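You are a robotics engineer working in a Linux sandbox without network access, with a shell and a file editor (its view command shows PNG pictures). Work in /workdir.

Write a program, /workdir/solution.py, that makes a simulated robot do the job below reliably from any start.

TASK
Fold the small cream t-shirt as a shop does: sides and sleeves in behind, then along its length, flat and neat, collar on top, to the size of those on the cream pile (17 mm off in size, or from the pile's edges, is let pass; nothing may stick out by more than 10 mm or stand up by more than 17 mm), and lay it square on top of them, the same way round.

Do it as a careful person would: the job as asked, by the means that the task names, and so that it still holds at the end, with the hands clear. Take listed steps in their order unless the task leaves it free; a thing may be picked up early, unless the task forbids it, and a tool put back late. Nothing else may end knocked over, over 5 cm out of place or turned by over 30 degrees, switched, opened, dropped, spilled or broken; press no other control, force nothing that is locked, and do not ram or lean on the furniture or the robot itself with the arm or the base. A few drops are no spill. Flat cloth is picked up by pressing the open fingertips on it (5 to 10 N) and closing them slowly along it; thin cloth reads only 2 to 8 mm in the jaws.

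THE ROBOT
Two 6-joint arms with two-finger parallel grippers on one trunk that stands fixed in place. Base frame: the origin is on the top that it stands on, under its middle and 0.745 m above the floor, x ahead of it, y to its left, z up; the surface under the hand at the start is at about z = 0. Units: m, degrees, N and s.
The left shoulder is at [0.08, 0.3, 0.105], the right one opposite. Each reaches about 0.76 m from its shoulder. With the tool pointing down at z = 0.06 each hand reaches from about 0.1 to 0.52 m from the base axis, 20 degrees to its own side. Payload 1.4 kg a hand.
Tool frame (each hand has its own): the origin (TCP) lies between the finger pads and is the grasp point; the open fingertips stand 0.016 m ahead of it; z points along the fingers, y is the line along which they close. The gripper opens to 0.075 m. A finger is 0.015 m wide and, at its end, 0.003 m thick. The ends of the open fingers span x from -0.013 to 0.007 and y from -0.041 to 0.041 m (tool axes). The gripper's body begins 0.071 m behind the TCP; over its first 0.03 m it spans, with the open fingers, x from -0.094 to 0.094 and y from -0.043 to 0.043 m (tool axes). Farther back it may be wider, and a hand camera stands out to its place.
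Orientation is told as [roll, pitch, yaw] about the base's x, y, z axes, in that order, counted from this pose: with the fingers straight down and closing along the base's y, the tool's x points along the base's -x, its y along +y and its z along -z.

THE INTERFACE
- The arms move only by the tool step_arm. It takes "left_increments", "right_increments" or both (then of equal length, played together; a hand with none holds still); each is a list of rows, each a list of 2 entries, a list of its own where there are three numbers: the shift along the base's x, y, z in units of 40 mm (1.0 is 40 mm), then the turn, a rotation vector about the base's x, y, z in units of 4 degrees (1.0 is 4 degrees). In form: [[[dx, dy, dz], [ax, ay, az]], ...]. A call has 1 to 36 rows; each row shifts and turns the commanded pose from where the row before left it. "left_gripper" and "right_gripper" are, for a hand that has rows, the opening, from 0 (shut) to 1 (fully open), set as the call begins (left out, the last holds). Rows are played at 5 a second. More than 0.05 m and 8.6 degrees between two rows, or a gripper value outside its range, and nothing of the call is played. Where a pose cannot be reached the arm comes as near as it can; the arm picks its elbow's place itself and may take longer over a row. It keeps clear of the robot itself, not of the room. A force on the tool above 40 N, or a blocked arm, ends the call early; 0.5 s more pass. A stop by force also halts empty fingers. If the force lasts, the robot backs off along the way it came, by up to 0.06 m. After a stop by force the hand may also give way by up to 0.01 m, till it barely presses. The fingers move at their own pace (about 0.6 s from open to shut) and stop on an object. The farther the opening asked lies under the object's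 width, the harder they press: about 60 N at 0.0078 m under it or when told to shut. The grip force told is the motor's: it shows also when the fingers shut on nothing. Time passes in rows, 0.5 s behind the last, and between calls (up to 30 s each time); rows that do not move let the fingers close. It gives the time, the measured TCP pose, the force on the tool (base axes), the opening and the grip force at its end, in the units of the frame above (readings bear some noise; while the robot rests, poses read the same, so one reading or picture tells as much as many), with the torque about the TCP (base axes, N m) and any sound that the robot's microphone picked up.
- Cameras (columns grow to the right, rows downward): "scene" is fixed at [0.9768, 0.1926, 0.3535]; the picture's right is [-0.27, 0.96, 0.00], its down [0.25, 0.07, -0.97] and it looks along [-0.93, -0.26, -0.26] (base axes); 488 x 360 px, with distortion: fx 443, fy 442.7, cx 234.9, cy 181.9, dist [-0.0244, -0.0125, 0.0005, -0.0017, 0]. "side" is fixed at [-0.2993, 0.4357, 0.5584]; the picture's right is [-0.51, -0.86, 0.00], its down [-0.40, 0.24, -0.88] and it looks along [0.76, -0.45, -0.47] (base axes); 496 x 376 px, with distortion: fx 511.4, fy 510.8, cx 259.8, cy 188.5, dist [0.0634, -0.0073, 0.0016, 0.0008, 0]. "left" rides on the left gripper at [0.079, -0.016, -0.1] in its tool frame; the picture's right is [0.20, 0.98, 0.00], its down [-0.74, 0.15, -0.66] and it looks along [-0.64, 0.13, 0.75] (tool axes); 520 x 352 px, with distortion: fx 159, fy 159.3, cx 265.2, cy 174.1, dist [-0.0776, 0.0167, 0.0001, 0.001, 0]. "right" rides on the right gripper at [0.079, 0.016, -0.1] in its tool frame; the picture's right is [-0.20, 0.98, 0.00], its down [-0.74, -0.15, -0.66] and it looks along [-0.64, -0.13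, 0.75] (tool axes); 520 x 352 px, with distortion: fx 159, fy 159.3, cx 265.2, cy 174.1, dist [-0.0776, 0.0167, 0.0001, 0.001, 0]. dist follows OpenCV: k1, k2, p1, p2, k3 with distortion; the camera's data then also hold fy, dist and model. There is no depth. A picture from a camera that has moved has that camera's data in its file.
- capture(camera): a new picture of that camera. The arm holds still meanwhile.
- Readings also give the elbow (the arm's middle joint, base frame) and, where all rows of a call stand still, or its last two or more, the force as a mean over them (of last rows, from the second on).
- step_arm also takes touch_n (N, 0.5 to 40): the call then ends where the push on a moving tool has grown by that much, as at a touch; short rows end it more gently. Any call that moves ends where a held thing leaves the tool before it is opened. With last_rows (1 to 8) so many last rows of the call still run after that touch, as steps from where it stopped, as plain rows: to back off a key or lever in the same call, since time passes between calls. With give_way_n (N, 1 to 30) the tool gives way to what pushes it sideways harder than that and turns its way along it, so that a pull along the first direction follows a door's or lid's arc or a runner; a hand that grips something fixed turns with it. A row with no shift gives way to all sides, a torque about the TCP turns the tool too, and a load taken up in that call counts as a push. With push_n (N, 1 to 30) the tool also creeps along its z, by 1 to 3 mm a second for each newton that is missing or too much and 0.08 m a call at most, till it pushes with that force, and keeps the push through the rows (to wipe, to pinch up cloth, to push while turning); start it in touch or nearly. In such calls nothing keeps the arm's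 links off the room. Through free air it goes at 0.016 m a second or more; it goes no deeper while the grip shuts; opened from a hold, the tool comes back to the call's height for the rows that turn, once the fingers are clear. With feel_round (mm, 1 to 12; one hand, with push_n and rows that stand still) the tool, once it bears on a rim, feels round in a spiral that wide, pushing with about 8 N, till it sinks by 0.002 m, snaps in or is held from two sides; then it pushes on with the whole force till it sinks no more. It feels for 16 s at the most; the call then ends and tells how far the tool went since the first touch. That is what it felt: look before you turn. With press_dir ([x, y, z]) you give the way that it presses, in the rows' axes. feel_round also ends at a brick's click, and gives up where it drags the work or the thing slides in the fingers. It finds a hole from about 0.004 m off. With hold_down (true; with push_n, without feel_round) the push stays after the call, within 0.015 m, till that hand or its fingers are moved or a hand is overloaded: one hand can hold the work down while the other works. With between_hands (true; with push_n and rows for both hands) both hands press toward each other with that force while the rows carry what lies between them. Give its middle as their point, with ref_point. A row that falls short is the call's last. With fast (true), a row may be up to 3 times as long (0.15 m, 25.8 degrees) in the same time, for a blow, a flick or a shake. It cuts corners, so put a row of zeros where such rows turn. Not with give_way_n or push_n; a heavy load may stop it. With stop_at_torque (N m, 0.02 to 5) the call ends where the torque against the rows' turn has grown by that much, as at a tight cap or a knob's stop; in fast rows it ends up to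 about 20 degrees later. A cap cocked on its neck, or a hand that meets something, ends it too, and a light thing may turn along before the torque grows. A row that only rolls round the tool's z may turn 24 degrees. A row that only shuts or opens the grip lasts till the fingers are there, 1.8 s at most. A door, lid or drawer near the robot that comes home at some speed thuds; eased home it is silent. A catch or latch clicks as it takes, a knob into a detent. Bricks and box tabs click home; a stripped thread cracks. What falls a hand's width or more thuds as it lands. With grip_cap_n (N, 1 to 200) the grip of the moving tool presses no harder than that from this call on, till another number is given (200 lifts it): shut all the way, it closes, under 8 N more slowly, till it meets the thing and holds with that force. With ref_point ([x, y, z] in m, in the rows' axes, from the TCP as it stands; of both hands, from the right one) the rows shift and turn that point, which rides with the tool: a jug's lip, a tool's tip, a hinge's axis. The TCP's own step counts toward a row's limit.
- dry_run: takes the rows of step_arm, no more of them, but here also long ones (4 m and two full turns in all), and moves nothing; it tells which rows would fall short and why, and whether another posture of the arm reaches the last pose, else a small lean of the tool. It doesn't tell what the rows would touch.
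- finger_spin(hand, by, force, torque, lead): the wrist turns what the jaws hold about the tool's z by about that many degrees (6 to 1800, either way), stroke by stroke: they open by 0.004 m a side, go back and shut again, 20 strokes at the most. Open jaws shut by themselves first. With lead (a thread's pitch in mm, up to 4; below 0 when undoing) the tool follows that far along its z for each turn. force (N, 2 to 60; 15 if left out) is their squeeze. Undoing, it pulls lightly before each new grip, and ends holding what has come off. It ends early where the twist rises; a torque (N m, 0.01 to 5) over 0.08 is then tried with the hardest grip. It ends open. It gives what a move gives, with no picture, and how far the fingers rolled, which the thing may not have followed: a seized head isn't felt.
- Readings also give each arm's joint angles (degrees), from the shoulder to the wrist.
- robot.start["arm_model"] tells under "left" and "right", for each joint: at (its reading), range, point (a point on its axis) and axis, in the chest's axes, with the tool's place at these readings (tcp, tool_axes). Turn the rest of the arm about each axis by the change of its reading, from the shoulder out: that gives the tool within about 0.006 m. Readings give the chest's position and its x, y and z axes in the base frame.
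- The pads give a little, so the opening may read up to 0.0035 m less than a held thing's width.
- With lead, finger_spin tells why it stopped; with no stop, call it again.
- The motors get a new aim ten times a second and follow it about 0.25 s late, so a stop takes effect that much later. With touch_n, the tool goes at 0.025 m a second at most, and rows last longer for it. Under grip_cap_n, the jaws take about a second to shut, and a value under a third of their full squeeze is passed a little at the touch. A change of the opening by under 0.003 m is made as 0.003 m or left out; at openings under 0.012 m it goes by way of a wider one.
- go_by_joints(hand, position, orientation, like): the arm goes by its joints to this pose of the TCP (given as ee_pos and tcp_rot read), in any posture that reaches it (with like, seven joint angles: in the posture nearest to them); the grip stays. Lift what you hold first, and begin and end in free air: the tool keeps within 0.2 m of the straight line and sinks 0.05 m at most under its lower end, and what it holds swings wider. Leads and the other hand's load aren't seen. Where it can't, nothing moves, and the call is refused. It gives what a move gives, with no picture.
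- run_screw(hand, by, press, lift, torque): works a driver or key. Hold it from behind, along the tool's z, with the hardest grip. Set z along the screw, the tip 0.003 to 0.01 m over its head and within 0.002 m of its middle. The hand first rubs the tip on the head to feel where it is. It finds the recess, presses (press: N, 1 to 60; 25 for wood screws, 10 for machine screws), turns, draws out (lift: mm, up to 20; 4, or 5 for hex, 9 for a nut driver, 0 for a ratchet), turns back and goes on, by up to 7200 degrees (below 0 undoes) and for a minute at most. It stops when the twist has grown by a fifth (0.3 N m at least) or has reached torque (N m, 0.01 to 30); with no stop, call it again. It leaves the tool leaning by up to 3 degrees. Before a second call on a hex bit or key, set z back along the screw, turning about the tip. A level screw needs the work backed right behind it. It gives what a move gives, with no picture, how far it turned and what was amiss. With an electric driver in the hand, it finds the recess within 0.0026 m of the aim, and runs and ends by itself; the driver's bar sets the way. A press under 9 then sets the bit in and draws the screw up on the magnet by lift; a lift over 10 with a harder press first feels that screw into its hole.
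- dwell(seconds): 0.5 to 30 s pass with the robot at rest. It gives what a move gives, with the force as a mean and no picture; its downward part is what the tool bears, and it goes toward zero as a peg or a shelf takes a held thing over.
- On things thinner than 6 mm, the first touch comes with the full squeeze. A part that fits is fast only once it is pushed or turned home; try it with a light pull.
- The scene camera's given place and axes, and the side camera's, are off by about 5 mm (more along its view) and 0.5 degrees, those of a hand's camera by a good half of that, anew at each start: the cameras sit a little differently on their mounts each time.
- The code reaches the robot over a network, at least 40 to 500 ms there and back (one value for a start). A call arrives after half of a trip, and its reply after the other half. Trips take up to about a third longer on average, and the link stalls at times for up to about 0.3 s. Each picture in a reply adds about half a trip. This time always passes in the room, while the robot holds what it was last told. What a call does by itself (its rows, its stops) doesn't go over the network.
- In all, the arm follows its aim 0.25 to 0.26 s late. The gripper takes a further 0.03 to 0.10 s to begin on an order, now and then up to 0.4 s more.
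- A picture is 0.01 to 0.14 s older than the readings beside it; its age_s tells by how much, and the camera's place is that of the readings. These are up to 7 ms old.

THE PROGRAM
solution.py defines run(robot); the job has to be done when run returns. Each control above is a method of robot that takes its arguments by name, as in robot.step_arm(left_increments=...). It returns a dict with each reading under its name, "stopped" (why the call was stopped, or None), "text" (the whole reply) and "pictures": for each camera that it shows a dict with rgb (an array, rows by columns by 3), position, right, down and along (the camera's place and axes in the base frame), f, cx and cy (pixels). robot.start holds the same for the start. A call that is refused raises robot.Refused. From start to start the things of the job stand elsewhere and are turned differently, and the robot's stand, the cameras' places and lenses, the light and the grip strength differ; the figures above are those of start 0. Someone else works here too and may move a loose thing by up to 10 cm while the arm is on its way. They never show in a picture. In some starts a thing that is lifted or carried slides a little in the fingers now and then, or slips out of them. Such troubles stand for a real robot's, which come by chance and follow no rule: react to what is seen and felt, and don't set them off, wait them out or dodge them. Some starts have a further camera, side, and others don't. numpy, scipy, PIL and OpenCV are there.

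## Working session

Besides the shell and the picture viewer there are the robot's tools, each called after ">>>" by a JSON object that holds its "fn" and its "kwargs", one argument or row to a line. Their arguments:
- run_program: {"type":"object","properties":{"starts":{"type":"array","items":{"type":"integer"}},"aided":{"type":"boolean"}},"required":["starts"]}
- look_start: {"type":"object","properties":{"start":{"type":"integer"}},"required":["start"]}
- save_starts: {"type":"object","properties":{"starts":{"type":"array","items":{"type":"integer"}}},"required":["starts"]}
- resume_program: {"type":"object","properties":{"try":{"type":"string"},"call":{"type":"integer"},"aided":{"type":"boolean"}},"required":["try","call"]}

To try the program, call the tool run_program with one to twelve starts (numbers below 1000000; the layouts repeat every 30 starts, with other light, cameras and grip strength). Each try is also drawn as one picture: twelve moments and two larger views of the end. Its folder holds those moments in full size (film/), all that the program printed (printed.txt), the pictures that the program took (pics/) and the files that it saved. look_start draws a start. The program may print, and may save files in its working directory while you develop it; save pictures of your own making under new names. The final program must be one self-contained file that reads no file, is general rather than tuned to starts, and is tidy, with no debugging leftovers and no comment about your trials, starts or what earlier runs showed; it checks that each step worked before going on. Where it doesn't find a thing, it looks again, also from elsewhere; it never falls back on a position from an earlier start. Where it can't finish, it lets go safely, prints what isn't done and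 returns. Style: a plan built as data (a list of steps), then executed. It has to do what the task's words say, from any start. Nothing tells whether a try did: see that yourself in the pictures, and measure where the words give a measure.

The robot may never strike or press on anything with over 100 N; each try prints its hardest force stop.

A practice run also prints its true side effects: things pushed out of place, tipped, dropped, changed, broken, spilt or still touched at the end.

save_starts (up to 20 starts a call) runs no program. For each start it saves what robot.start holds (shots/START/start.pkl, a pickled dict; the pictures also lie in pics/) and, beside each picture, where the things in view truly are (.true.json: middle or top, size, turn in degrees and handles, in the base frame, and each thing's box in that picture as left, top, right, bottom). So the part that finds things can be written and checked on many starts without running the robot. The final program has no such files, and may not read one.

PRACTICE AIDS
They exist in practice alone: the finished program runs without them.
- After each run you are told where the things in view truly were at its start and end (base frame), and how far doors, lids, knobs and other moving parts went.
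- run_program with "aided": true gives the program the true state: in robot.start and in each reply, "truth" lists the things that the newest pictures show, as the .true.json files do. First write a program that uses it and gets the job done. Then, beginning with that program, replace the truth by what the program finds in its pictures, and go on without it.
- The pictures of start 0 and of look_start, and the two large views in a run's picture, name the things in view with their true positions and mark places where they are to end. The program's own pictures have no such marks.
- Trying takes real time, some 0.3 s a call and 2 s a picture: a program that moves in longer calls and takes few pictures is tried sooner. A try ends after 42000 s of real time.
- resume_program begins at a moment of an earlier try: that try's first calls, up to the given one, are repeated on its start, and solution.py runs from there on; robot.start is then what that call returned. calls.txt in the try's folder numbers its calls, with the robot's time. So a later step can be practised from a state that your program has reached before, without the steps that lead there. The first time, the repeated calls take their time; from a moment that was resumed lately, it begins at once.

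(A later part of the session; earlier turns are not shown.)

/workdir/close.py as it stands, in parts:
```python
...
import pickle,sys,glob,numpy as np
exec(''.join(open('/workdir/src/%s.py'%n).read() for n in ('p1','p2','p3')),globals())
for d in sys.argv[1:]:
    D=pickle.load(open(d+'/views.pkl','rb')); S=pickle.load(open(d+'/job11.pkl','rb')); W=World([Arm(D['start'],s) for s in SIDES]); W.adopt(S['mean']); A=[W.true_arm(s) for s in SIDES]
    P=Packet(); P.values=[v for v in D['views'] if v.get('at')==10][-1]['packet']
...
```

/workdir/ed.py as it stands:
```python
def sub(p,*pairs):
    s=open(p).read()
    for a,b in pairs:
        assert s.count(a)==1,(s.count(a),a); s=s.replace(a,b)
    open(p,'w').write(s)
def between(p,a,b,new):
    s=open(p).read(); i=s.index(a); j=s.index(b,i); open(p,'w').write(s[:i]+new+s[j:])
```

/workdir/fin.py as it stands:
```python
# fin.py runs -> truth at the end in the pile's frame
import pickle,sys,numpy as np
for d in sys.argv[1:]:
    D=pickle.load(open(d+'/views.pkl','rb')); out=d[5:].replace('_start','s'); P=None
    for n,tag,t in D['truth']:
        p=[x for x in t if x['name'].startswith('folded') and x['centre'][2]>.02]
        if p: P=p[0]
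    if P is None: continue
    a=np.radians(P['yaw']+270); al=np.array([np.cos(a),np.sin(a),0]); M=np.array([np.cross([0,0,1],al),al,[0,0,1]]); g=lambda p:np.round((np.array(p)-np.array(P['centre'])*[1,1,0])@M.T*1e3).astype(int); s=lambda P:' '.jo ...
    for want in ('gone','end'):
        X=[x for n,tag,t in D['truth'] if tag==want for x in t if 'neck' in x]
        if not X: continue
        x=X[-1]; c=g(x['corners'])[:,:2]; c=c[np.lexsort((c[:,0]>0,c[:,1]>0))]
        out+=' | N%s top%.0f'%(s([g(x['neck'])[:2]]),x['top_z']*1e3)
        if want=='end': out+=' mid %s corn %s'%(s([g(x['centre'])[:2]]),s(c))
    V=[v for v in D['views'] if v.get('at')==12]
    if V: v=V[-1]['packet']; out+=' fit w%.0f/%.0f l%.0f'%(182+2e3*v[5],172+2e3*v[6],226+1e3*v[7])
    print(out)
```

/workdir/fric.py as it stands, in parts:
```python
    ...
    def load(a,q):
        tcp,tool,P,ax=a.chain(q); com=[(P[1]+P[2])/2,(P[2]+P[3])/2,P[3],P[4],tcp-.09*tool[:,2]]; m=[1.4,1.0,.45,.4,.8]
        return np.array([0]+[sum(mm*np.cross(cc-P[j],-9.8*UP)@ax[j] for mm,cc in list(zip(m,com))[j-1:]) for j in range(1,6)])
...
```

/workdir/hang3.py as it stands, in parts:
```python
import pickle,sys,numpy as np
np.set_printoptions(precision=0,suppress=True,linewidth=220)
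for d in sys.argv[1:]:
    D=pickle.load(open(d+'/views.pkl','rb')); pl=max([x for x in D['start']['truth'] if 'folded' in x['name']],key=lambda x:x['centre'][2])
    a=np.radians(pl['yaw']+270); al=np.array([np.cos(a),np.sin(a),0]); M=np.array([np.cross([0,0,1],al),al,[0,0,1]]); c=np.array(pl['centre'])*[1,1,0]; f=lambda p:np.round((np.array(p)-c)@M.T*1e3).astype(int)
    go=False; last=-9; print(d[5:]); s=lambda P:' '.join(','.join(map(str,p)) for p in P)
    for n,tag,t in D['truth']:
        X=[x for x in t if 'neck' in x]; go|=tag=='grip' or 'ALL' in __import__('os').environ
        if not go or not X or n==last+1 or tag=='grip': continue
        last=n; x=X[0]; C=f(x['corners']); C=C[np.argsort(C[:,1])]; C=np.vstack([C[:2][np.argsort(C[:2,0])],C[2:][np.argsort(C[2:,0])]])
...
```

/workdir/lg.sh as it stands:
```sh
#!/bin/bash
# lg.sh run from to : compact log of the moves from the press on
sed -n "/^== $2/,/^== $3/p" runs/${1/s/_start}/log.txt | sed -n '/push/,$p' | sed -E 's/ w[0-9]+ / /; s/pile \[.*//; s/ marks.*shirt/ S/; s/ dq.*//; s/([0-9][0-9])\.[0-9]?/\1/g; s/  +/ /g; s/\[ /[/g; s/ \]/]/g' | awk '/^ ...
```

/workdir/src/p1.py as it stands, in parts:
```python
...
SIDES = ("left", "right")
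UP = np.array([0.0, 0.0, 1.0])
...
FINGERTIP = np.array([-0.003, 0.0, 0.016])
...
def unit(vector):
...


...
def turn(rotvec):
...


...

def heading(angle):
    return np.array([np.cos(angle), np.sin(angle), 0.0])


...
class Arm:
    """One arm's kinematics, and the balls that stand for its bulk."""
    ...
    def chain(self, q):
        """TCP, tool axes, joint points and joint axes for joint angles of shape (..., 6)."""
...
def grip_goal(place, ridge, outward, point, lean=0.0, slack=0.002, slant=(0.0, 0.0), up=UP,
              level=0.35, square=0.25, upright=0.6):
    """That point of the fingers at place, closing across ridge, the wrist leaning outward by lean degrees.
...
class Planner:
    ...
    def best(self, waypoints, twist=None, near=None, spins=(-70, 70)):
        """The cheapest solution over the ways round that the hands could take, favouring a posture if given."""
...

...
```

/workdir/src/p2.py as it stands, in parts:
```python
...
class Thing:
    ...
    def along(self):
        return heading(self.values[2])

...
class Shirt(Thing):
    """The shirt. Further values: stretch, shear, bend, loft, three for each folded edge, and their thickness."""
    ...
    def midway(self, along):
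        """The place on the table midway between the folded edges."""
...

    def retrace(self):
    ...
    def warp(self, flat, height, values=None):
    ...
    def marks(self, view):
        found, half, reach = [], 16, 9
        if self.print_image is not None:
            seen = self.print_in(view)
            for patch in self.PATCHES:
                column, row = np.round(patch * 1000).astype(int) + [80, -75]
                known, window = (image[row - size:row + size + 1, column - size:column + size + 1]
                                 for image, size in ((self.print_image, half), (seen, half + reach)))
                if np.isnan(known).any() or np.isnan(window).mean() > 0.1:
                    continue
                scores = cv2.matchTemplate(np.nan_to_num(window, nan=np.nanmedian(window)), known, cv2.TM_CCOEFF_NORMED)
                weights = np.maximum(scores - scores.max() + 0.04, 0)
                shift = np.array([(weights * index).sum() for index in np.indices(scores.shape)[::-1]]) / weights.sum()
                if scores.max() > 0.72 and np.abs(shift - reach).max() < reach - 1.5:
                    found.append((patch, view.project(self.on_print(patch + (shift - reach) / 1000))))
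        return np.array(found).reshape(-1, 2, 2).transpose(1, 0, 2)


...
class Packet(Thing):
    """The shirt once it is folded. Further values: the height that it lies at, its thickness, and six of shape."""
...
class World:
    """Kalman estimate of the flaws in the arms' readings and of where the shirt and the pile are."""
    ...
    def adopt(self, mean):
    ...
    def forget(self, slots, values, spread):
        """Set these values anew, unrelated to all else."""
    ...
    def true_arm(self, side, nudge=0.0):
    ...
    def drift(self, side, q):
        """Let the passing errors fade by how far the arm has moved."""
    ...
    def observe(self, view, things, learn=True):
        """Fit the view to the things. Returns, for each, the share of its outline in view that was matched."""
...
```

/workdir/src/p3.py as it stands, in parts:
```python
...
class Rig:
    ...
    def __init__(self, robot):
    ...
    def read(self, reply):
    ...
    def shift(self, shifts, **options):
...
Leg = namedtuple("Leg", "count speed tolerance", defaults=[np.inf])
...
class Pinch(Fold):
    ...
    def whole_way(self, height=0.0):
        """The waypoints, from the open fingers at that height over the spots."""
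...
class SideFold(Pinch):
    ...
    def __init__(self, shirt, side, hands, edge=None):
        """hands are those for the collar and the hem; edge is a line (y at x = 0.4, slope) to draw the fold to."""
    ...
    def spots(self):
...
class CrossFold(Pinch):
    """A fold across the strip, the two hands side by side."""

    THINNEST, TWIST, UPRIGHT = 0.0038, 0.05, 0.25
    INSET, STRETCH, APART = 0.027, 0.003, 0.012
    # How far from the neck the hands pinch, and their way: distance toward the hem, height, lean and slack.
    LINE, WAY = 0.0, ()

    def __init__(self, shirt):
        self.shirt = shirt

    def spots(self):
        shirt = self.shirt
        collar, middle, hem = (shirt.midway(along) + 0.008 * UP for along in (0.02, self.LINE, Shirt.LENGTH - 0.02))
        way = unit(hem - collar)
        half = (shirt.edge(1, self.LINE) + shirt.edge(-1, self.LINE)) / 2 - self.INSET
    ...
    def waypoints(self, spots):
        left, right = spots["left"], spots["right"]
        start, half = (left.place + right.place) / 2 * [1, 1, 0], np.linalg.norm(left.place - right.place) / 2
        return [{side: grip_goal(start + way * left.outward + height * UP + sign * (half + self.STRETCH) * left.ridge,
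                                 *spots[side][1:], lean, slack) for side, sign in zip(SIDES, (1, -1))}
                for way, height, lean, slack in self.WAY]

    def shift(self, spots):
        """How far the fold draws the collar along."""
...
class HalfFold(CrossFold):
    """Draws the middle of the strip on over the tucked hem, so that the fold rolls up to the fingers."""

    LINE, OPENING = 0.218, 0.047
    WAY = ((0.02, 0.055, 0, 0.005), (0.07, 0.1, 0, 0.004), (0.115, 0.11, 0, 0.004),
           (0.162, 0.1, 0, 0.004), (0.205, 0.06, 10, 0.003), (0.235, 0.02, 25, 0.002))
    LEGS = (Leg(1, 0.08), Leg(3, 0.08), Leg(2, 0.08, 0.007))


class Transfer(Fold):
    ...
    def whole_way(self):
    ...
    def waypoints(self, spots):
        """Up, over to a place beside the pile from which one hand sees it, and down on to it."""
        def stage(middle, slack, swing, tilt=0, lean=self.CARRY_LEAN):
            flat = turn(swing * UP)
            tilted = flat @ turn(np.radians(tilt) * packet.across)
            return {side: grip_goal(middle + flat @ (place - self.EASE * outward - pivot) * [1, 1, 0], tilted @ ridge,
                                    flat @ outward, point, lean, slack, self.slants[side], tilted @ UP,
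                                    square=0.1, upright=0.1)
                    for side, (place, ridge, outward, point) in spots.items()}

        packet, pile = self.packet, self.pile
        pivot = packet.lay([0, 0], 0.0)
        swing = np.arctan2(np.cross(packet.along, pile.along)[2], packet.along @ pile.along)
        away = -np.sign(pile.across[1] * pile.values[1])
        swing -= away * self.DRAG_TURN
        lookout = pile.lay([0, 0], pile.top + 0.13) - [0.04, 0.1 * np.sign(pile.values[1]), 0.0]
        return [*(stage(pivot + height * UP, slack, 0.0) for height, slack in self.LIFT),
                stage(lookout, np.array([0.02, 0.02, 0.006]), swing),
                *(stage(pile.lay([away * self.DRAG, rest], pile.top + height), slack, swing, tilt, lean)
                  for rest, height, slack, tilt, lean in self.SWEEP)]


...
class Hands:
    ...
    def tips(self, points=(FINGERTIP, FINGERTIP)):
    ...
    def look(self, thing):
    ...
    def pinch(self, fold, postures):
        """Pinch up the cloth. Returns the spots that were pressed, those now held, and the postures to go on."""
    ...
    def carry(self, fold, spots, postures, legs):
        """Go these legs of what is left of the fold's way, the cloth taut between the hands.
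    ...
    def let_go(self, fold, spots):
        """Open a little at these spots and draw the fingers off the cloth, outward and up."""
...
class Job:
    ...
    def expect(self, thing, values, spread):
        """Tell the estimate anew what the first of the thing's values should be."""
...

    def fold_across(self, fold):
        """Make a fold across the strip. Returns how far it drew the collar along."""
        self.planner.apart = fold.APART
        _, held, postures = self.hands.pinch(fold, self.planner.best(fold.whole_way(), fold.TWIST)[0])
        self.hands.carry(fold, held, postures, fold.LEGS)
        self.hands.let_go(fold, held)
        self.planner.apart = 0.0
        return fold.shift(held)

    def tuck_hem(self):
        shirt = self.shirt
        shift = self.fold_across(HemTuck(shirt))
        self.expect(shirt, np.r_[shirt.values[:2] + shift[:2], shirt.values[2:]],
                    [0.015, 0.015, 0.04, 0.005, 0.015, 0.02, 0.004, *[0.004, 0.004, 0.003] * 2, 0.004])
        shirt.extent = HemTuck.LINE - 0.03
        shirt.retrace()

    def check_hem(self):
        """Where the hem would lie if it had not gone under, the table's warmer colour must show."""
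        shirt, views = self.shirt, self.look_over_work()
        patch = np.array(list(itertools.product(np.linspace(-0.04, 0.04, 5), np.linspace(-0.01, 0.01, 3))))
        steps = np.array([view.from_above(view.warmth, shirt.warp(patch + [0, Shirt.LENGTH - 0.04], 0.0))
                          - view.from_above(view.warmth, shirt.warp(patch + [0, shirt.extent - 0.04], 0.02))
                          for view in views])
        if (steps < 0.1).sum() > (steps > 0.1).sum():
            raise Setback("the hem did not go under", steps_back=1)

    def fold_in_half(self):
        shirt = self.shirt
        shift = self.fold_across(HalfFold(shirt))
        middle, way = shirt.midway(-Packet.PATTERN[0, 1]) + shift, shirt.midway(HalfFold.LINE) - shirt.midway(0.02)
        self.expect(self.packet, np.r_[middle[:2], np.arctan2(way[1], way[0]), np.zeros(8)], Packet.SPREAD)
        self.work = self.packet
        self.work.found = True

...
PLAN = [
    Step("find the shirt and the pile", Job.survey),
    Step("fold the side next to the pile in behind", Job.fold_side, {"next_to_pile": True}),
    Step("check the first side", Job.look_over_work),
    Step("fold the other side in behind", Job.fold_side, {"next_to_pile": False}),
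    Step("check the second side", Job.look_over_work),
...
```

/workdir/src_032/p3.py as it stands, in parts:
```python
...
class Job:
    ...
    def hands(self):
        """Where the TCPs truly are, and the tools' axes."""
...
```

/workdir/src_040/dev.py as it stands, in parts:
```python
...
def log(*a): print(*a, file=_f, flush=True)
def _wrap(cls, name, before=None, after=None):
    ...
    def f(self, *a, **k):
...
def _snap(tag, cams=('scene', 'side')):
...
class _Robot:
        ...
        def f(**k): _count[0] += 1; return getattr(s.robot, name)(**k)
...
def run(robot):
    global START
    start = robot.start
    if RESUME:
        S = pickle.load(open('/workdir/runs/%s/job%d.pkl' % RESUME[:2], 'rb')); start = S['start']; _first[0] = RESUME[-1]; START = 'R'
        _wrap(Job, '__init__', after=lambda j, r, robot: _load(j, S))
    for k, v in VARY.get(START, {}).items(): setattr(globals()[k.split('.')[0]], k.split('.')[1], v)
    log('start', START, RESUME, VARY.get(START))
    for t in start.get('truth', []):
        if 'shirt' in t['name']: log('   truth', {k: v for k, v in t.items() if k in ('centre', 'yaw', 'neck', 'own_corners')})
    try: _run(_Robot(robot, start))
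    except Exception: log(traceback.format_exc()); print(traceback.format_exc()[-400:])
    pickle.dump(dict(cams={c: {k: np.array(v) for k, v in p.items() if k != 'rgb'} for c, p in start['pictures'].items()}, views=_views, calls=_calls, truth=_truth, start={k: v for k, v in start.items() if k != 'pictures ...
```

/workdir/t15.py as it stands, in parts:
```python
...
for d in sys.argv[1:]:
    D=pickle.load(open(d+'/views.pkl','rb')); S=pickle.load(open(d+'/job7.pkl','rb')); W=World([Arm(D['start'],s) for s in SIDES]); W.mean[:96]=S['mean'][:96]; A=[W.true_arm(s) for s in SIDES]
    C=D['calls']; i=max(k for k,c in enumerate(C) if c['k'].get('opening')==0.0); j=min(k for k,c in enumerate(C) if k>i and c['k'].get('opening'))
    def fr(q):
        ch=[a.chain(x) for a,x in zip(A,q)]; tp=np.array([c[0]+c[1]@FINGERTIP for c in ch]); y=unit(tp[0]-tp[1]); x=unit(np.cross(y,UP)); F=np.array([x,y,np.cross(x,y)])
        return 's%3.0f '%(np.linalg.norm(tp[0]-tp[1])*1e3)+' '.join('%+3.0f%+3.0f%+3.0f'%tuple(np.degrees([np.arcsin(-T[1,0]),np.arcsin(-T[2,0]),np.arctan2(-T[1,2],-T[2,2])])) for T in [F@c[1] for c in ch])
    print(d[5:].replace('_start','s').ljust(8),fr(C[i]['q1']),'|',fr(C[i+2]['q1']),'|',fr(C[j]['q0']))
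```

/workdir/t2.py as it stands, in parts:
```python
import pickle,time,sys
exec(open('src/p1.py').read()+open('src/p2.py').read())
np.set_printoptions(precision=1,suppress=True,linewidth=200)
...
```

```bash
cd /workdir && R=$(ls -d runs/04[89]* runs/050*); python fin.py $R; python hang3.py $R | cut -c1-200 | sed 's/ hem.*top/ top/' | grep -v -E '^ +(9|11|14|16) '; python strain.py $R; ./lg.sh 048s59 10 11 170 | grep -v '^ fit' | tail -10; python top.py v/t.jpg 3 330 048s59 049s80 050s44
```

```text
048s59 | N-7,-106 top96 | N-6,-108 top80 mid -9,10 corn -99,-97 49,-125 -87,102 71,100 fit w194/173 l224
049s80 | N10,-96 top94 | N11,-100 top78 mid -2,11 corn -86,-90 87,-90 -72,104 86,91 fit w208/169 l215
050s44 | N-15,-99 top94 | N-16,-102 top81 mid -2,11 corn -104,-81 80,-102 -81,106 84,106 fit w187/171 l224
048_start59
   18 neck -7,-114,39 corn -96,-120,54 70,-120,48 -92,66,52 65,70,58 top 111
   20 neck -6,-114,40 corn -94,-116,54 62,-128,37 -91,68,52 66,75,59 top 112
   22 neck -2,-106,44 corn -92,-91,53 52,-122,44 -84,91,64 73,87,64 top 108
   24 neck -2,-106,45 corn -87,-94,54 52,-122,44 -84,92,63 73,89,61 top 103
   26 neck -9,-106,44 corn -97,-87,46 45,-122,46 -85,97,59 72,92,62 top 101
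   28 neck -8,-105,45 corn -102,-87,41 45,-122,46 -85,98,58 72,92,61 top 96
   32 neck -7,-107,44 corn -100,-94,44 47,-125,44 -85,105,50 73,100,50 top 80
049_start80
   18 neck -6,-51,59 corn -97,-45,95 83,-54,58 -76,120,78 82,90,62 top 144
   20 neck 0,-98,44 corn -92,-104,56 81,-99,52 -78,69,65 82,50,61 top 108
   22 neck 7,-96,45 corn -74,-89,48 90,-80,43 -74,96,54 87,74,61 top 106
   24 neck 7,-95,45 corn -83,-82,48 91,-79,43 -75,97,50 87,77,59 top 99
   26 neck 7,-95,44 corn -83,-82,46 84,-89,46 -73,100,50 90,80,56 top 96
   28 neck 9,-95,45 corn -80,-84,44 84,-88,45 -73,100,48 90,80,54 top 94
   32 neck 11,-100,44 corn -86,-88,44 86,-91,45 -69,106,52 89,90,45 top 78
050_start44
   18 neck -16,-115,41 corn -98,-101,71 72,-119,47 -86,73,66 82,76,50 top 106
   20 neck -16,-98,50 corn -95,-70,59 78,-99,49 -83,96,61 81,102,59 top 96
   22 neck -16,-97,50 corn -94,-69,59 78,-98,49 -83,97,60 82,103,58 top 96
   24 neck -15,-98,43 corn -101,-75,50 80,-98,47 -84,101,59 82,100,60 top 94
   28 neck -16,-101,43 corn -104,-80,48 80,-101,47 -80,107,54 84,107,50 top 81
048s59 85+36/-6 79+10/-5 80+8/-4 77+11/-1 72+19/+4 74+19/+0 75+21/-2 77+20/+1 77+21/-4 77+29/-3 78+29/+4 99+8/+1 | far 37,19>52,28 near -39,4>-45,6>-45,6
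049s80 96+35/-6 89+7/-3 90+6/-3 87+2/+2 86+10/+4 87+7/+1 88+11/+2 87+9/+3 88+7/+5 89+11/+4 89+9/+3 99-1/-1 | far 42,23>49,30 near -44,5>-47,7>-47,7
050s44 104+13/+2 100+4/+2 101+3/-1 97+5/-4 98-1/-11 96-2/-8 98+2/-2 97+5/-2 98-2/-6 97-1/-6 | far 51,-5>51,-5 near -46,-1>-46,-0>-46,-0
t250 n4 tips [494 -216 71] [450 -282 66] gap [8.6 9.] Fz 0.5 0.7  miss [-0.3 0.6 4.1] [-0.2 -0.1 -0.4]
t252 n3 open=0.038 tips [508 -206 74] [450 -287 64] gap [37 9.] Fz -0.6 0.7 
t254 n7 tips [533 -148 112] [450 -288 64] gap [37 9.] Fz -0.9 1.7  miss [2. 0.5 -19] [-0. -0.1 -0.1]
t256 n9 tips [486 -217 102] [450 -288 64] gap [37 9.] Fz 1.1 1.4  miss [-7.8 -0.6 11] [-0. -0. -0.]
t259 n9 push=3.0 tips [489 -219 82] [450 -288 64] gap [37 9.] Fz 0.3 1.7 
t260 n3 open=0.038 tips [489 -219 82] [450 -290 61] gap [37 38] Fz 0.3 1.5 
t262 n7 tips [489 -219 82] [431 -343 124] gap [37 38] Fz 1.9 -1.9  miss [0. 0. 0.] [2.4 -2.7 -4.1]
t264 n3 tips [488 -218 85] [429 -344 123] gap [37 38] Fz -0.1 -0.7 
t265 n4 tips [499 -214 122] [430 -344 124] gap [37 38] Fz -0.3 0.1  miss [4.7 2. -9.] [0.2 0.3 1.6]
== 11 press it flat call 186
```

View /workdir/v/t.jpg

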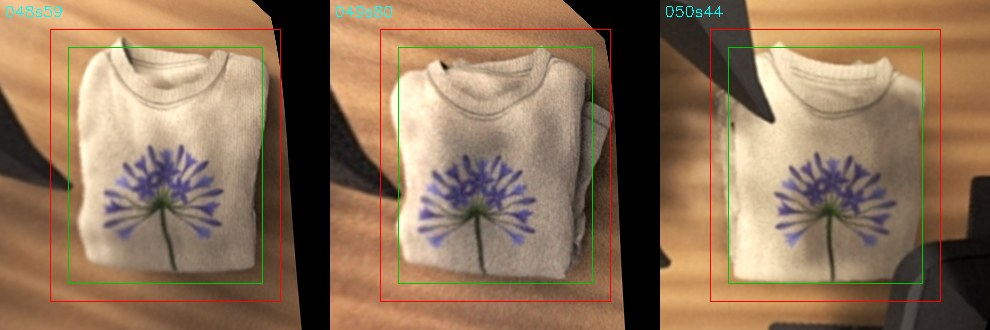

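```bash
cd /workdir && python stage.py runs/040_start* | awk '/^040/{n=0;print;next}{n++; if(n<=4)print}' | cut -c6-140 | sed 's/ slv.*//'; python tab.py v/t.jpg 4 300 8 040s44 040s46 040s55 040s57 040s59 040s60 040s66 040s80
```

```text
tart44
 N648,-51 a173 top25 corn -88,15 85,5 -75,424 75,420 hem 5,420,2 12,418,1
 N592,-52 a171 top35 corn -87,10 86,9 -76,338 76,340 hem -13,262,2 23,276,4
 N347,10 a177 top40 corn -88,5 86,1 -81,205 81,221 hem -18,82,13 43,52,6
 N409,-58 a181 top39 corn -88,7 92,7 -82,209 82,220 hem -21,84,14 42,55,6
tart46
 N647,-46 a174 top27 corn -87,12 82,7 -82,424 82,408 hem -5,416,2 35,416,1
 N590,-34 a175 top40 corn -87,8 84,8 -81,331 81,321 hem -8,264,8 30,259,7
 N343,-8 a172 top41 corn -107,14 87,6 -78,207 78,203 hem -5,81,14 47,85,20
 N415,-112 a174 top39 corn -107,15 89,7 -82,210 82,206 hem -5,85,14 48,91,19
tart55
 N652,-50 a172 top29 corn -89,12 92,12 -79,426 79,424 hem 0,422,2 12,416,2
 N598,-39 a173 top40 corn -90,10 91,12 -69,336 69,344 hem 1,264,10 23,268,3
 N350,14 a175 top36 corn -89,6 94,3 -75,201 75,217 hem 10,78,18 37,71,9
 N429,-64 a179 top37 corn -89,6 97,6 -77,206 77,220 hem 9,84,19 38,79,12
tart57
 N642,-60 a171 top24 corn -55,-12 91,8 -76,423 76,419 hem 3,422,2 5,417,1
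 N578,-61 a169 top37 corn -55,-14 92,11 -76,328 76,329 hem -19,280,7 5,266,5
 N329,-2 a168 top40 corn -86,14 94,6 -75,212 75,215 hem -8,72,18 19,62,10
 N405,-93 a169 top40 corn -89,15 94,7 -75,220 75,218 hem -11,72,17 18,63,9
tart59
 N132,-21 a6 top28 corn -88,4 69,2 -79,419 79,421 hem -2,421,2 11,421,2
 N192,4 a2 top33 corn -88,5 54,-13 -79,342 79,337 hem -7,282,7 24,265,4
 N447,17 a359 top37 corn -97,9 55,-15 -78,229 78,218 hem -17,86,9 30,59,4
 N446,68 a357 top35 corn -97,9 79,9 -78,231 78,221 hem -19,87,9 27,59,4
tart60
 N160,-12 a4 top26 corn -95,11 84,6 -78,420 78,416 hem -3,411,2 24,419,2
 N217,5 a1 top36 corn -96,11 85,6 -80,323 80,335 hem -15,258,3 23,260,5
 N470,10 a2 top40 corn -96,10 87,3 -81,213 81,219 hem -19,42,4 24,45,5
 N466,37 a360 top42 corn -96,10 88,3 -81,215 81,222 hem -20,44,4 23,46,5
tart66
 N651,-36 a174 top28 corn -89,9 78,8 -77,428 77,418 hem -1,421,2 33,416,2
 N591,-21 a174 top41 corn -87,10 55,-16 -78,331 78,329 hem 9,280,16 36,265,5
 N341,10 a176 top43 corn -91,9 78,2 -68,219 68,223 hem 3,104,14 43,61,5
 N436,-92 a176 top44 corn -90,10 54,-19 -76,217 76,227 hem 4,107,14 44,64,4
tart80
 N126,1 a8 top28 corn -85,9 88,5 -83,422 83,418 hem -37,426,2 18,421,2
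 N191,29 a3 top40 corn -85,11 88,4 -82,337 82,325 hem -72,272,2 30,246,4
 N453,41 a1 top38 corn -95,14 88,2 -79,216 79,205 hem -80,40,6 27,72,17
 N457,115 a357 top40 corn -94,13 89,1 -79,218 79,207 hem -85,40,5 25,74,16
040s44 strip [88. 75. -3.] [90. 81. -0.] packet w 193 166 len 231 [ 1.  3. -6.]
040s46 strip [89. 75.  1.] [90. 83.  1.] packet w 201 166 len 222 [1. 0. 8.]
040s55 strip [91. 79. -5.] [100.  80.  -1.] packet w 193 163 len 224 [ 1.  3. -6.]
040s57 strip [81. 76. -2.] [92. 78. -1.] packet w 182 159 len 233 [-1.  2. -4.]
040s59 strip [90. 80. -1.] [84. 79. -3.] packet w 180 165 len 239 [-1. -2.  6.]
040s60 strip [100.  80.  -5.] [90. 77. -2.] packet w 190 170 len 230 [1. 3. 3.]
040s66 strip [87. 80. -1.] [89. 80. -8.] packet w 194 163 len 234 [-1.  2. -5.]
040s80 strip [89. 88. -1.] [91. 79. -4.] packet w 200 170 len 229 [-0.  1.  5.]
```

View /workdir/v/t.jpg

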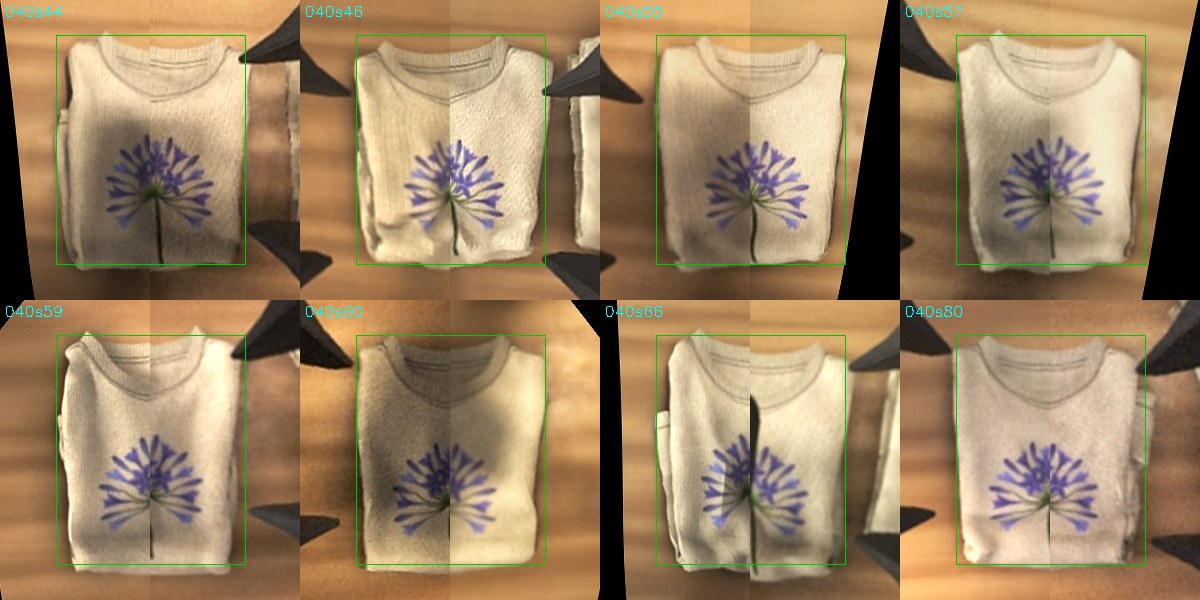

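```bash
cd /workdir && cat > drift.py <<'E'
# drift.py runs: sideways place (+ = far side) of neck and hem corners against the strip's first axis; hands' middle and yaw at press, pinch and release
import pickle,sys,glob,numpy as np
exec(''.join(open('/workdir/src/%s.py'%n).read() for n in ('p1','p2')),globals())
for d in sys.argv[1:]:
    D=pickle.load(open(d+'/views.pkl','rb')); S=pickle.load(open(d+'/job7.pkl','rb')); W=World([Arm(D['start'],s) for s in SIDES]); W.adopt(S['mean']); A=[W.true_arm(s) for s in SIDES]
    T=[]; last=-9
    for n,tag,t in D['truth']:
        X=[x for x in t if 'neck' in x]
        if X and tag=='fold' and n!=last+1: T.append(X[0]); last=n
    T=T[1:4]; N=np.array(T[0]['neck']); C=np.array(T[0]['corners']); o=np.argsort(np.linalg.norm(C-N,axis=1)); al=unit((C[o[2:]].mean(0)-N)*[1,1,0]); ac=np.cross(UP,al)
    out='neck %+3.0f %+3.0f hem '%tuple((np.array(x['neck'])-N)@ac*1e3 for x in T[1:])+' '.join('%+3.0f%+3.0f'%tuple((np.array(x['own_corners'][:2])-N)@ac*1e3) for x in T)
    sh=Shirt(); sh.values=[v for v in D['views'] if v.get('at')==4][-1]['shirt']; N=sh.warp([0,0],0); al=unit(sh.midway(.42)-N); ac=np.cross(UP,al); K=D['calls']
    def h(q):
        t=np.array([(lambda c:c[0]+c[1]@FINGERTIP)(a.chain(x)) for a,x in zip(A,q)]); l=unit(t[0]-t[1]); return '%+3.0f/%+2.0f'%((t.mean(0)-N)@ac*1e3,np.degrees(np.arctan((l@al)/(l@ac))))
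    rel=[k for k,c in enumerate(K) if c['k'].get('opening')==.028][-2:]
    for r in rel:
        p=max(k for k in range(r) if K[k]['k'].get('opening')==0 and len(K[k]['rows'])==2); out+=' | '+' '.join(map(h,(K[p]['q0'],K[p+1]['q1'],K[r]['q0'])))
    print(d[5:].replace('_start','s').ljust(7),out)
E
python drift.py runs/037* runs/038* runs/040*
```

```text
037s108 neck  +2 +27 hem  -2+19 -20+17 -13+28 |  +7/+3  +9/+4 +11/-3 | +11/+0 +13/+3 +20/-3
037s33  neck  +9 +15 hem  -5 +4 -26 +7 -31 +8 |  +1/-1  +0/-1  -0/+0 |  -3/+1  -6/-2 -15/+2
037s38  neck  +8 -10 hem  +6+20  +8+24  -3+27 |  +4/+0  +5/-0  +5/-0 |  +8/+1 +10/+4  +7/+2
037s40  neck +15 -14 hem  +0 +3  -4+17 -18+12 |  +0/+1  -2/-2  +1/+3 |  +7/+3  +8/+2  -4/+3
037s44  neck  -8  +3 hem  +1 +9  +7+52  +3+53 |  +2/+2  +2/+1  +1/+0 |  +5/+0  +2/-3  +5/-1
037s45  neck  -3  -8 hem -39+11 -40+28 -44+37 |  -4/-1  -5/+0  -5/-2 |  -3/-0  -1/-2  +2/+0
037s80  neck +15  +3 hem  +1+21  -7+29 -25+27 |  -6/-1  -7/-0  -7/+2 |  -2/+3  -3/+3 -10/+0
037s88  neck +12 -19 hem -11+26 -31+19 -49+28 |  -1/-1  +0/+1  -0/-1 |  +2/+2  +1/+3  -9/+3
038s41  neck +11  +4 hem -15+30 -36+33 -37+33 |  +4/+2  +5/+1  +6/+1 | +10/+1  +9/-1  -0/-0
038s44  neck  +1 -16 hem  +2+16  +0+23  -5+16 |  +2/-0  +4/+3  +3/+1 |  +1/+2  +2/+4  -4/+3
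038s45  neck  +6 +18 hem -16+13 -35+20 -33+26 |  -2/+0  -4/+2  -5/-0 |  +4/+1  +6/-2  +3/+1
038s46  neck  -7 -27 hem  -1+12  -4+26  -5+37 |  -2/+1  -3/+5  -3/-2 |  -8/+4  -9/+5 -24/+3
038s59  neck  +9 -32 hem  +0 +7 -22 +5 -41 -0 |  -4/-2  -6/+0  -6/+2 | -12/+3 -16/+5 -23/-2
038s60  neck  +9 +14 hem  -9+28  -8+21 -18+28 |  -6/-1  -6/+1  -6/-1 |  +6/+5  +9/+4  +8/+3
038s66  neck  +6  +9 hem  -3+26 -12+29 -16+28 |  -3/+1  -3/+1  -4/+1 |  -0/+1  +1/+3  -3/+2
038s80  neck  -4 -21 hem -10 +2 -28 +8 -37 +5 |  -3/+1  -3/+1  -5/+3 |  -5/+0  -4/-1  -8/+1
040s44  neck  +8 -21 hem  +5+12 -11+25 -34+25 |  -1/-0  +0/+3  +1/+0 |  +3/+2  +4/+2  -5/+2
040s46  neck  -6  -7 hem  -5+35 -13+26 -15+36 |  -1/-1  -1/+0  -1/-3 |  -7/-0  -9/-5 -12/-2
040s55  neck  -4 -23 hem  +0+12  -2+20 -10+17 |  -1/-1  -0/+1  -3/-2 |  -1/-1  -1/-1  -7/+0
040s57  neck +11  -6 hem  +3 +5 -15+10 -17+10 |  -3/-1  -0/+3  -0/+4 |  +1/+1  +1/+3 -12/+5
040s59  neck +18  +3 hem  -2+11 -12+20 -24+26 |  -3/-2  -5/+1  -7/+3 |  -2/+1  -3/+2 -17/+4
040s60  neck +13  -2 hem  -3+24 -17+20 -23+19 |  -3/-0  -4/+1  -5/+3 |  -2/+4  -2/+3 -11/+3
040s66  neck  -8 -12 hem  -1+33  +3+30  -4+33 |  -3/-1  -3/-1  -3/-2 |  -7/-2  -6/-0  +1/+5
040s80  neck +19  -4 hem -37+18 -76+28 -87+15 |  -4/-0  -6/+2  -7/+3 |  -3/+6  -4/+6 -24/+4
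```

```bash
cd /workdir && python - <<'E'
from ed import *
sub('src/p2.py',('for patch in self.PATCHES:','for patch in self.PATCHES[self.PATCHES[:, 1] < self.extent]:'))
sub('src/p3.py',('''    def __init__(self, shirt):
        self.shirt = shirt

''','''    def __init__(self, shirt):
        self.shirt, self.swing = shirt, 0.0

'''),
('''        return [{side: grip_goal(start + way * left.outward + height * UP + sign * (half + self.STRETCH) * left.ridge,
                                 *spots[side][1:], lean, slack) for side, sign in zip(SIDES, (1, -1))}
                for way, height, lean, slack in self.WAY]
''','''        aside = (half + self.STRETCH) * turn(self.swing * UP) @ left.ridge
        return [{side: grip_goal(start + way * left.outward + height * UP + sign * aside, *spots[side][1:], lean, slack)
                 for side, sign in zip(SIDES, (1, -1))} for way, height, lean, slack in self.WAY]
'''),
('''    LEGS = (Leg(1, 0.08), Leg(3, 0.08), Leg(2, 0.08, 0.007))
''','''    LEGS = (Leg(1, 0.08), Leg(2, 0.08, 0.006))
    STEERED_LEGS = (Leg(1, 0.08, 0.005), Leg(1, 0.08, 0.004), Leg(1, 0.08, 0.004))
    # How much of the collar end stays on the table, and how far the hands may swing to steer it.
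    TRAIN, MOST_SWING = 0.065, np.radians(10)
'''))
between('src/p3.py','    def fold_across(self','    def tuck_hem(','''    def fold_across(self, fold):
        """Make a fold across the strip. Returns how far it drew the collar along."""
        hands, self.planner.apart = self.hands, fold.APART
        _, held, postures = hands.pinch(fold, self.planner.best(fold.whole_way(), fold.TWIST)[0])
        lead = hands.tips().mean(0) - self.shirt.midway(0.02)
        postures = hands.carry(fold, held, postures, fold.LEGS)
        for leg in fold.STEERED_LEGS:
            self.steer(fold, held["left"].ridge, lead)
            postures = hands.carry(fold, held, postures, [leg])
        hands.let_go(fold, held)
        self.planner.apart = 0.0
        return fold.shift(held)

    def steer(self, fold, ridge, lead):
        """Look how the collar trails behind the hands, and swing these so that it comes in line with lead."""
        shirt, middle = self.shirt, self.hands.tips().mean(0)
        neck = middle - np.sqrt((fold.LINE - 0.015) ** 2 - middle[2] ** 2) * unit(lead)
        self.expect(shirt, np.r_[neck[:2], shirt.values[2]], [0.02, 0.02, 0.08])
        shirt.extent = fold.TRAIN
        shirt.retrace()
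        if self.hands.look(shirt):
            left, right = self.hands.tips()
            stray = swing_between(lead, (left + right) / 2 - shirt.midway(0.02))
            fold.swing = np.clip(swing_between(ridge, left - right) - stray, -fold.MOST_SWING, fold.MOST_SWING)

''')
sub('src/p3.py',('''    LINE, WAY = 0.0, ()
''','''    LINE, WAY, STEERED_LEGS = 0.0, (), ()
'''),
('''        shift = self.fold_across(HalfFold(shirt))
        middle, way = shirt.midway(-Packet.PATTERN[0, 1]) + shift, shirt.midway(HalfFold.LINE) - shirt.midway(0.02)
''','''        middle, way = shirt.midway(-Packet.PATTERN[0, 1]), shirt.midway(HalfFold.LINE) - shirt.midway(0.02)
        middle += self.fold_across(HalfFold(shirt))
'''),
('swing = np.arctan2(np.cross(packet.along, pile.along)[2], packet.along @ pile.along)','swing = swing_between(packet.along, pile.along)'))
sub('src/p1.py',('''def heading(angle)''','''def swing_between(first, second):
    """The angle from one direction to another, seen from above."""
    return np.arctan2(np.cross(first, second)[2], first[:2] @ second[:2])


def heading(angle)'''))
E
cat > src/ex.py <<'E'
PLAN[:]=PLAN[:9]
_ref=[]
def _state(tag):
    j=_J[0]; _snap('held',('scene',)); N=np.array([x for x in _truth[-1][2] if 'neck' in x][0]['neck']); l,r=j.hands.tips(); m=(l+r)/2
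    if not _ref: _ref.extend([N,m,unit(j.shirt.midway(.3)-j.shirt.midway(.02)),j.shirt.warp([0,0],0)])
    N0,m0,al,E0=_ref; M=np.array([np.cross(UP,al),al])
    log('ST %s hands %+.0f,%.0f yaw%+.1f dz%+.0f neck %+.0f,%.0f est %+.0f,%.0f'%(tag,*M@(m-m0)*1e3,np.degrees(swing_between(M[0]*np.sign(al[0]),l-r)),(l-r)[2]*1e3*np.sign(al[0]),*M@(N-N0)*1e3,*M@(j.shirt.warp([0,0],0)-E0)*1e3))
_wrap(Hands,'hover',after=lambda *a:_state('hover'))
_wrap(Hands,'pinch',after=lambda *a:_state('pinch'))
_wrap(Job,'steer',after=lambda j,r,f,*a:_state('sw%+.1f'%np.degrees(f.swing)))
_wrap(Hands,'let_go',before=lambda *a:_state('end'))
E
./exp.sh ex.py 'RESUME=({59:"038",44:"040",33:"037",88:"037"}[START]+"_start%d"%START,7,7)'; grep -h '^== 7' runs/038_start59/log.txt runs/040_start44/log.txt runs/037_start33/log.txt runs/037_start88/log.txt; ls runs/037_start33/job7.pkl
```

```text
== 7 fold the shirt in half along its length call 88
== 7 fold the shirt in half along its length call 89
== 7 fold the shirt in half along its length call 86
== 7 fold the shirt in half along its length call 84
runs/037_start33/job7.pkl
```

>>> {"fn": "resume_program", "kwargs": {
  "try": "038_start59",
  "call": 88,
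  "aided": true
}}

```text
start 59: the program ran to its end; ended at 184 s after 42 calls; force stops 0; side effects: none; picture: runs/051_start59/film.png
truly, at the start (base frame, m): small cream t-shirt middle [0.317, 0.123, 0.002], its own corners (two of the hem, then the upper outer ends) [[0.563, -0.021, 0.002], [0.532, 0.31, 0.002], [0.18, 0.364, 0.003], [0.226, -0.138, 0.003]], the middle of its top edge [0.115, 0.105, 0.002], 100% lying open; folded cream t-shirt middle [0.471, -0.245, 0.031], turned 66.0 degrees; folded cream t-shirt middle [0.477, -0.243, 0.01], turned 63.0 degrees; paper offcut middle [0.42, 0.58, 0.015], its own corners [[0.477, 0.545, 0.015], [0.482, 0.605, 0.015], [0.363, 0.615, 0.015], [0.358, 0.555, 0.015]], 100% lying open; blank watercolour sheet middle [0.405, 0.73, 0.015], its own corners [[0.495, 0.675, 0.015], [0.489, 0.794, 0.015], [0.315, 0.785, 0.015], [0.321, 0.666, 0.015]], 100% lying open
truly, at the end (base frame, m): small cream t-shirt middle [0.572, 0.013, 0.015], its own corners (two of the hem, then the upper outer ends) [[0.535, -0.003, 0.014], [0.506, 0.036, 0.003], [0.512, -0.035, 0.009], [0.496, 0.065, 0.001]], the middle of its top edge [0.445, 0.02, 0.002], 27% lying open; folded cream t-shirt middle [0.471, -0.245, 0.031], turned 66.0 degrees; folded cream t-shirt middle [0.477, -0.243, 0.01], turned 63.0 degrees
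The shirt lies folded on the pile.
```

>>> {"fn": "resume_program", "kwargs": {
  "try": "040_start44",
  "call": 89,
  "aided": true
}}

```text
start 44: the program ran to its end; ended at 197 s after 39 calls; force stops 0; side effects: none; picture: runs/052_start44/film.png
truly, at the start (base frame, m): small cream t-shirt middle [0.412, -0.131, 0.002], its own corners (two of the hem, then the upper outer ends) [[0.183, 0.039, 0.002], [0.178, -0.294, 0.002], [0.522, -0.385, 0.003], [0.531, 0.119, 0.003]], the middle of its top edge [0.615, -0.134, 0.002], 100% lying open; folded cream t-shirt middle [0.277, 0.236, 0.031], turned -93.0 degrees; folded cream t-shirt middle [0.275, 0.224, 0.01], turned -95.0 degrees; paper offcut middle [0.28, -0.58, 0.015], its own corners [[0.223, -0.545, 0.015], [0.218, -0.605, 0.015], [0.337, -0.615, 0.015], [0.342, -0.555, 0.015]], 100% lying open; desk fan middle [0.702, -0.595, 0.215], turned -20.0 degrees
truly, at the end (base frame, m): small cream t-shirt middle [0.227, 0.008, 0.014], its own corners (two of the hem, then the upper outer ends) [[0.272, 0.018, 0.009], [0.285, -0.032, 0.006], [0.291, 0.042, 0.02], [0.293, -0.052, 0.002]], the middle of its top edge [0.346, -0.012, 0.002], 28% lying open; folded cream t-shirt middle [0.277, 0.236, 0.031], turned -93.0 degrees; folded cream t-shirt middle [0.275, 0.224, 0.01], turned -95.0 degrees
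The shirt lies folded on the pile.
```

```bash
cd /workdir && for r in runs/05[12]*; do sed -n '/ST hover/,/== 8/p' $r/log.txt | grep -E '^ST|fit' | cut -c1-72 | sed 's/ tip own.*//' | awk '/fit/{printf "%s",$0;next}{print "  " $0}'; done; python - <<'E'
import cv2,glob,numpy as np
rows=[]
for r in sorted(glob.glob('/workdir/runs/05[12]*')):
    f=sorted(glob.glob(r+'/s*fit*'))[-8:-2]; rows.append(np.hstack([cv2.resize(cv2.imread(x),(500,338),interpolation=cv2.INTER_AREA) for x in (f[0],f[3],f[4])]))
cv2.imwrite('/workdir/v/c.jpg',np.vstack(rows))
E
```

```text
  ST hover hands +0,0 yaw-1.4 dz-1 neck +0,0 est +0,0
   fit8 l [50.]   fit9 r [88.]  ST pinch hands -6,2 yaw-5.8 dz-8 neck +12,18 est -0,0
   fit11 l [100.]   fit12 r [100.]  ST sw-9.5 hands -6,113 yaw-2.3 dz+7 neck -11,174 est -20,172
   fit14 l [100.]   fit15 r [100.]  ST sw-10.0 hands -7,161 yaw-8.6 dz+11 neck +5,209 est -7,206
   fit17 l [nan]   fit18 r [nan]  ST sw-10.0 hands -7,207 yaw-8.4 dz+1 neck +13,227 est -2,225
  ST end hands -5,238 yaw-7.0 dz+1 neck +12,255 est -2,225
  ST hover hands +0,0 yaw-1.3 dz-6 neck +0,0 est +0,0
   fit8 l [74.]   fit9 r [80.]  ST pinch hands -1,0 yaw-2.1 dz-3 neck -0,17 est +0,0
   fit11 l [92.9]   fit12 r [64.3]  ST sw-6.9 hands +1,116 yaw-4.1 dz-3 neck -6,169 est -7,168
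   fit14 l [78.6]   fit15 r [53.6]  ST sw-5.9 hands -2,164 yaw-5.5 dz-2 neck -1,203 est -4,206
   fit17 l [78.6]   fit18 r [53.6]  ST sw-3.6 hands -2,207 yaw-5.2 dz-2 neck +4,228 est +1,236
  ST end hands -2,235 yaw-5.0 dz-1 neck +1,251 est +1,236
```

View /workdir/v/c.jpg

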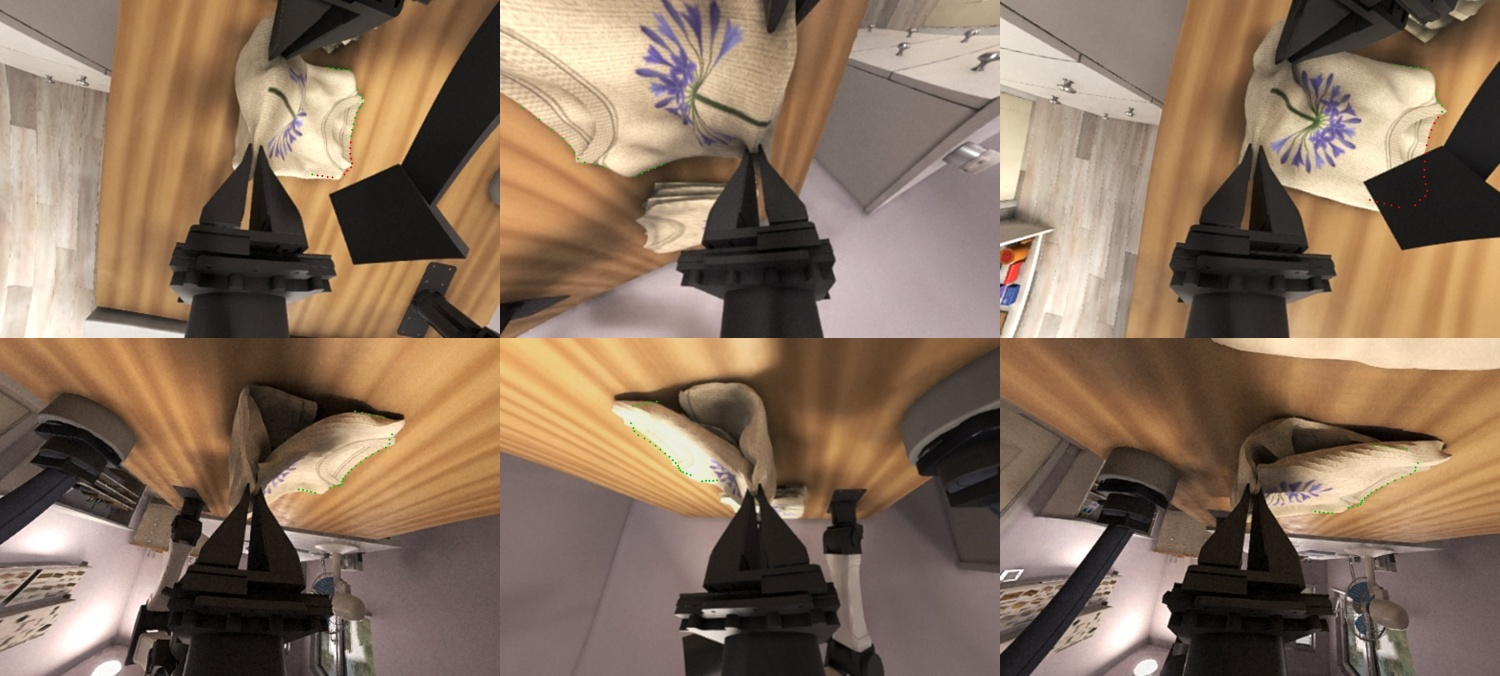

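```bash
cd /workdir && cat > steer.py <<'E'
# steer.py runs: refit the mid-carry views with a sloping train; prints the neck's error (sideways, along) against the truth, less that before the pinch
import sys; from top import *
def ramp(slope,curve):
    def warp(self,flat,height,values=None):
        flat=np.array(flat,float); a=np.maximum(flat[...,1],0); up=slope*a+curve*a*a; flat[...,1]=np.minimum(flat[...,1],0)+np.sqrt(np.maximum(a*a-up*up,0))
        return W0(self,flat,height+up,values)
    Shirt.warp=warp
W0=Shirt.warp
for run,src in (a.split(':') for a in sys.argv[1:]):
    D=load(run); S=pickle.load(open('runs/%s_start%s/job7.pkl'%(src,run.split('s')[1]),'rb')); V=[d for d in D['views'] if d.get('at')==7]
    N=[np.array([x for x in t if 'neck' in x][0]['neck']) for n,tag,t in D['truth'] if tag=='held']
    def view(d): v=mk(d); v.read_place=d['read_place']; return v
    W=World([Arm(S['start'],s) for s in SIDES]); W.adopt(S['mean']); W.cov=S['cov']; sh=W.shirt; sh.folded,sh.extent,sh.print_image=S['folded'],S['extent'],S['print_image']; sh.retrace(); ramp(0,0)
    for d in V[:-6]: W.observe(view(d),[sh])
    M=np.array([sh.across,sh.along]); e0=sh.warp([0,0],0)-N[0]; base=(W.mean.copy(),W.cov.copy()); print(run,'before',np.round(M@e0*1e3))
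    for ext,sl,cu in ((.065,0,0),(.03,0,0),(.065,1,0),(.065,.5,.5),(.1,1,0),(.145,1,0),(.145,.7,.3)):
        W.adopt(base[0].copy()); W.cov=base[1].copy(); out=''
        for k in range(3):
            pair=V[-6:][2*k:2*k+2]; m=np.mean([(lambda c:c[0]+c[1]@FINGERTIP)(W.true_arm(d['side']).chain(d['q'])) for d in pair],0); ramp(sl*m[2]/.2,cu*m[2]/.04)
            W.forget(W.slots[sh][:3],np.r_[(m-np.sqrt(.2**2-m[2]**2)*M[1])[:2],sh.values[2]],[.02,.02,.08]); W.forget(W.slots[sh][6:7],.006,.012); sh.extent=ext; sh.retrace()
            s=[W.observe(view(d),[sh])[0] for d in pair]; out+=' | %+3.0f,%+3.0f (%3.0f %3.0f)'%(*M@(sh.warp([0,0],0)-N[2+k]-e0)*1e3,*np.array(s)*100)
        print('  ',ext,sl,cu,out)
E
export OMP_NUM_THREADS=1 OPENBLAS_NUM_THREADS=1; timeout 550 python steer.py 051s59:038 052s44:040; H=.2 python crop.py v/c.jpg 4 300 051s59:held:2:scene 051s59:held:4:scene 052s44:held:2:scene 052s44:held:4:scene
```

```text
051s59 before [10. -8.]
   0.065 0 0  |  -9, -2 (100 100) | -12, -3 (100 100) | -16, -1 (nan nan)
   0.03 0 0  |  -9, -2 (nan 100) | -12, -3 (nan nan) | -34, +1 (nan nan)
   0.065 1 0  |  -0, -3 ( 87  83) | -10, -5 (100  71) | -15,-13 (nan nan)
   0.065 0.5 0.5  |  -5, -2 ( 93  89) | -11, -4 (100 100) | -17, -8 (nan nan)
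   0.1 1 0  |  -1, -3 ( 63  68) | -10, -8 ( 78  67) | -19,-15 (nan 100)
   0.145 1 0  |  -9, -2 ( 58  52) | -13,-15 ( 91  78) | -18,-13 ( 36 100)
   0.145 0.7 0.3  |  -7, -2 ( 72  59) | -15,-12 ( 90  87) | -39,-10 (nan  80)
052s44 before [ 7. 12.]
   0.065 0 0  |  -1, -1 ( 93  64) |  -2, +3 ( 75  54) |  -3, +9 ( 79  54)
   0.03 0 0  |  +1, -6 ( 95  90) |  +1, -4 ( 85  85) |  -2, -1 ( 85  85)
   0.065 1 0  |  -2, -8 ( 75  68) |  +1, -9 ( 75  75) |  -3, -5 ( 64  86)
   0.065 0.5 0.5  |  +1, -8 ( 86  96) |  +1, -5 ( 93  89) |  -8, +2 ( 89  82)
   0.1 1 0  |  -3, -8 ( 58  53) |  +1, -9 ( 61  67) |  -8, -7 ( 58  64)
   0.145 1 0  |  -9, -2 ( 51  43) |  -0, -9 ( 53  56) |  -9, -7 ( 58  59)
   0.145 0.7 0.3  | +13, -5 ( 45  59) |  -1, -9 ( 60  69) |  -8, -4 ( 74  73)
```

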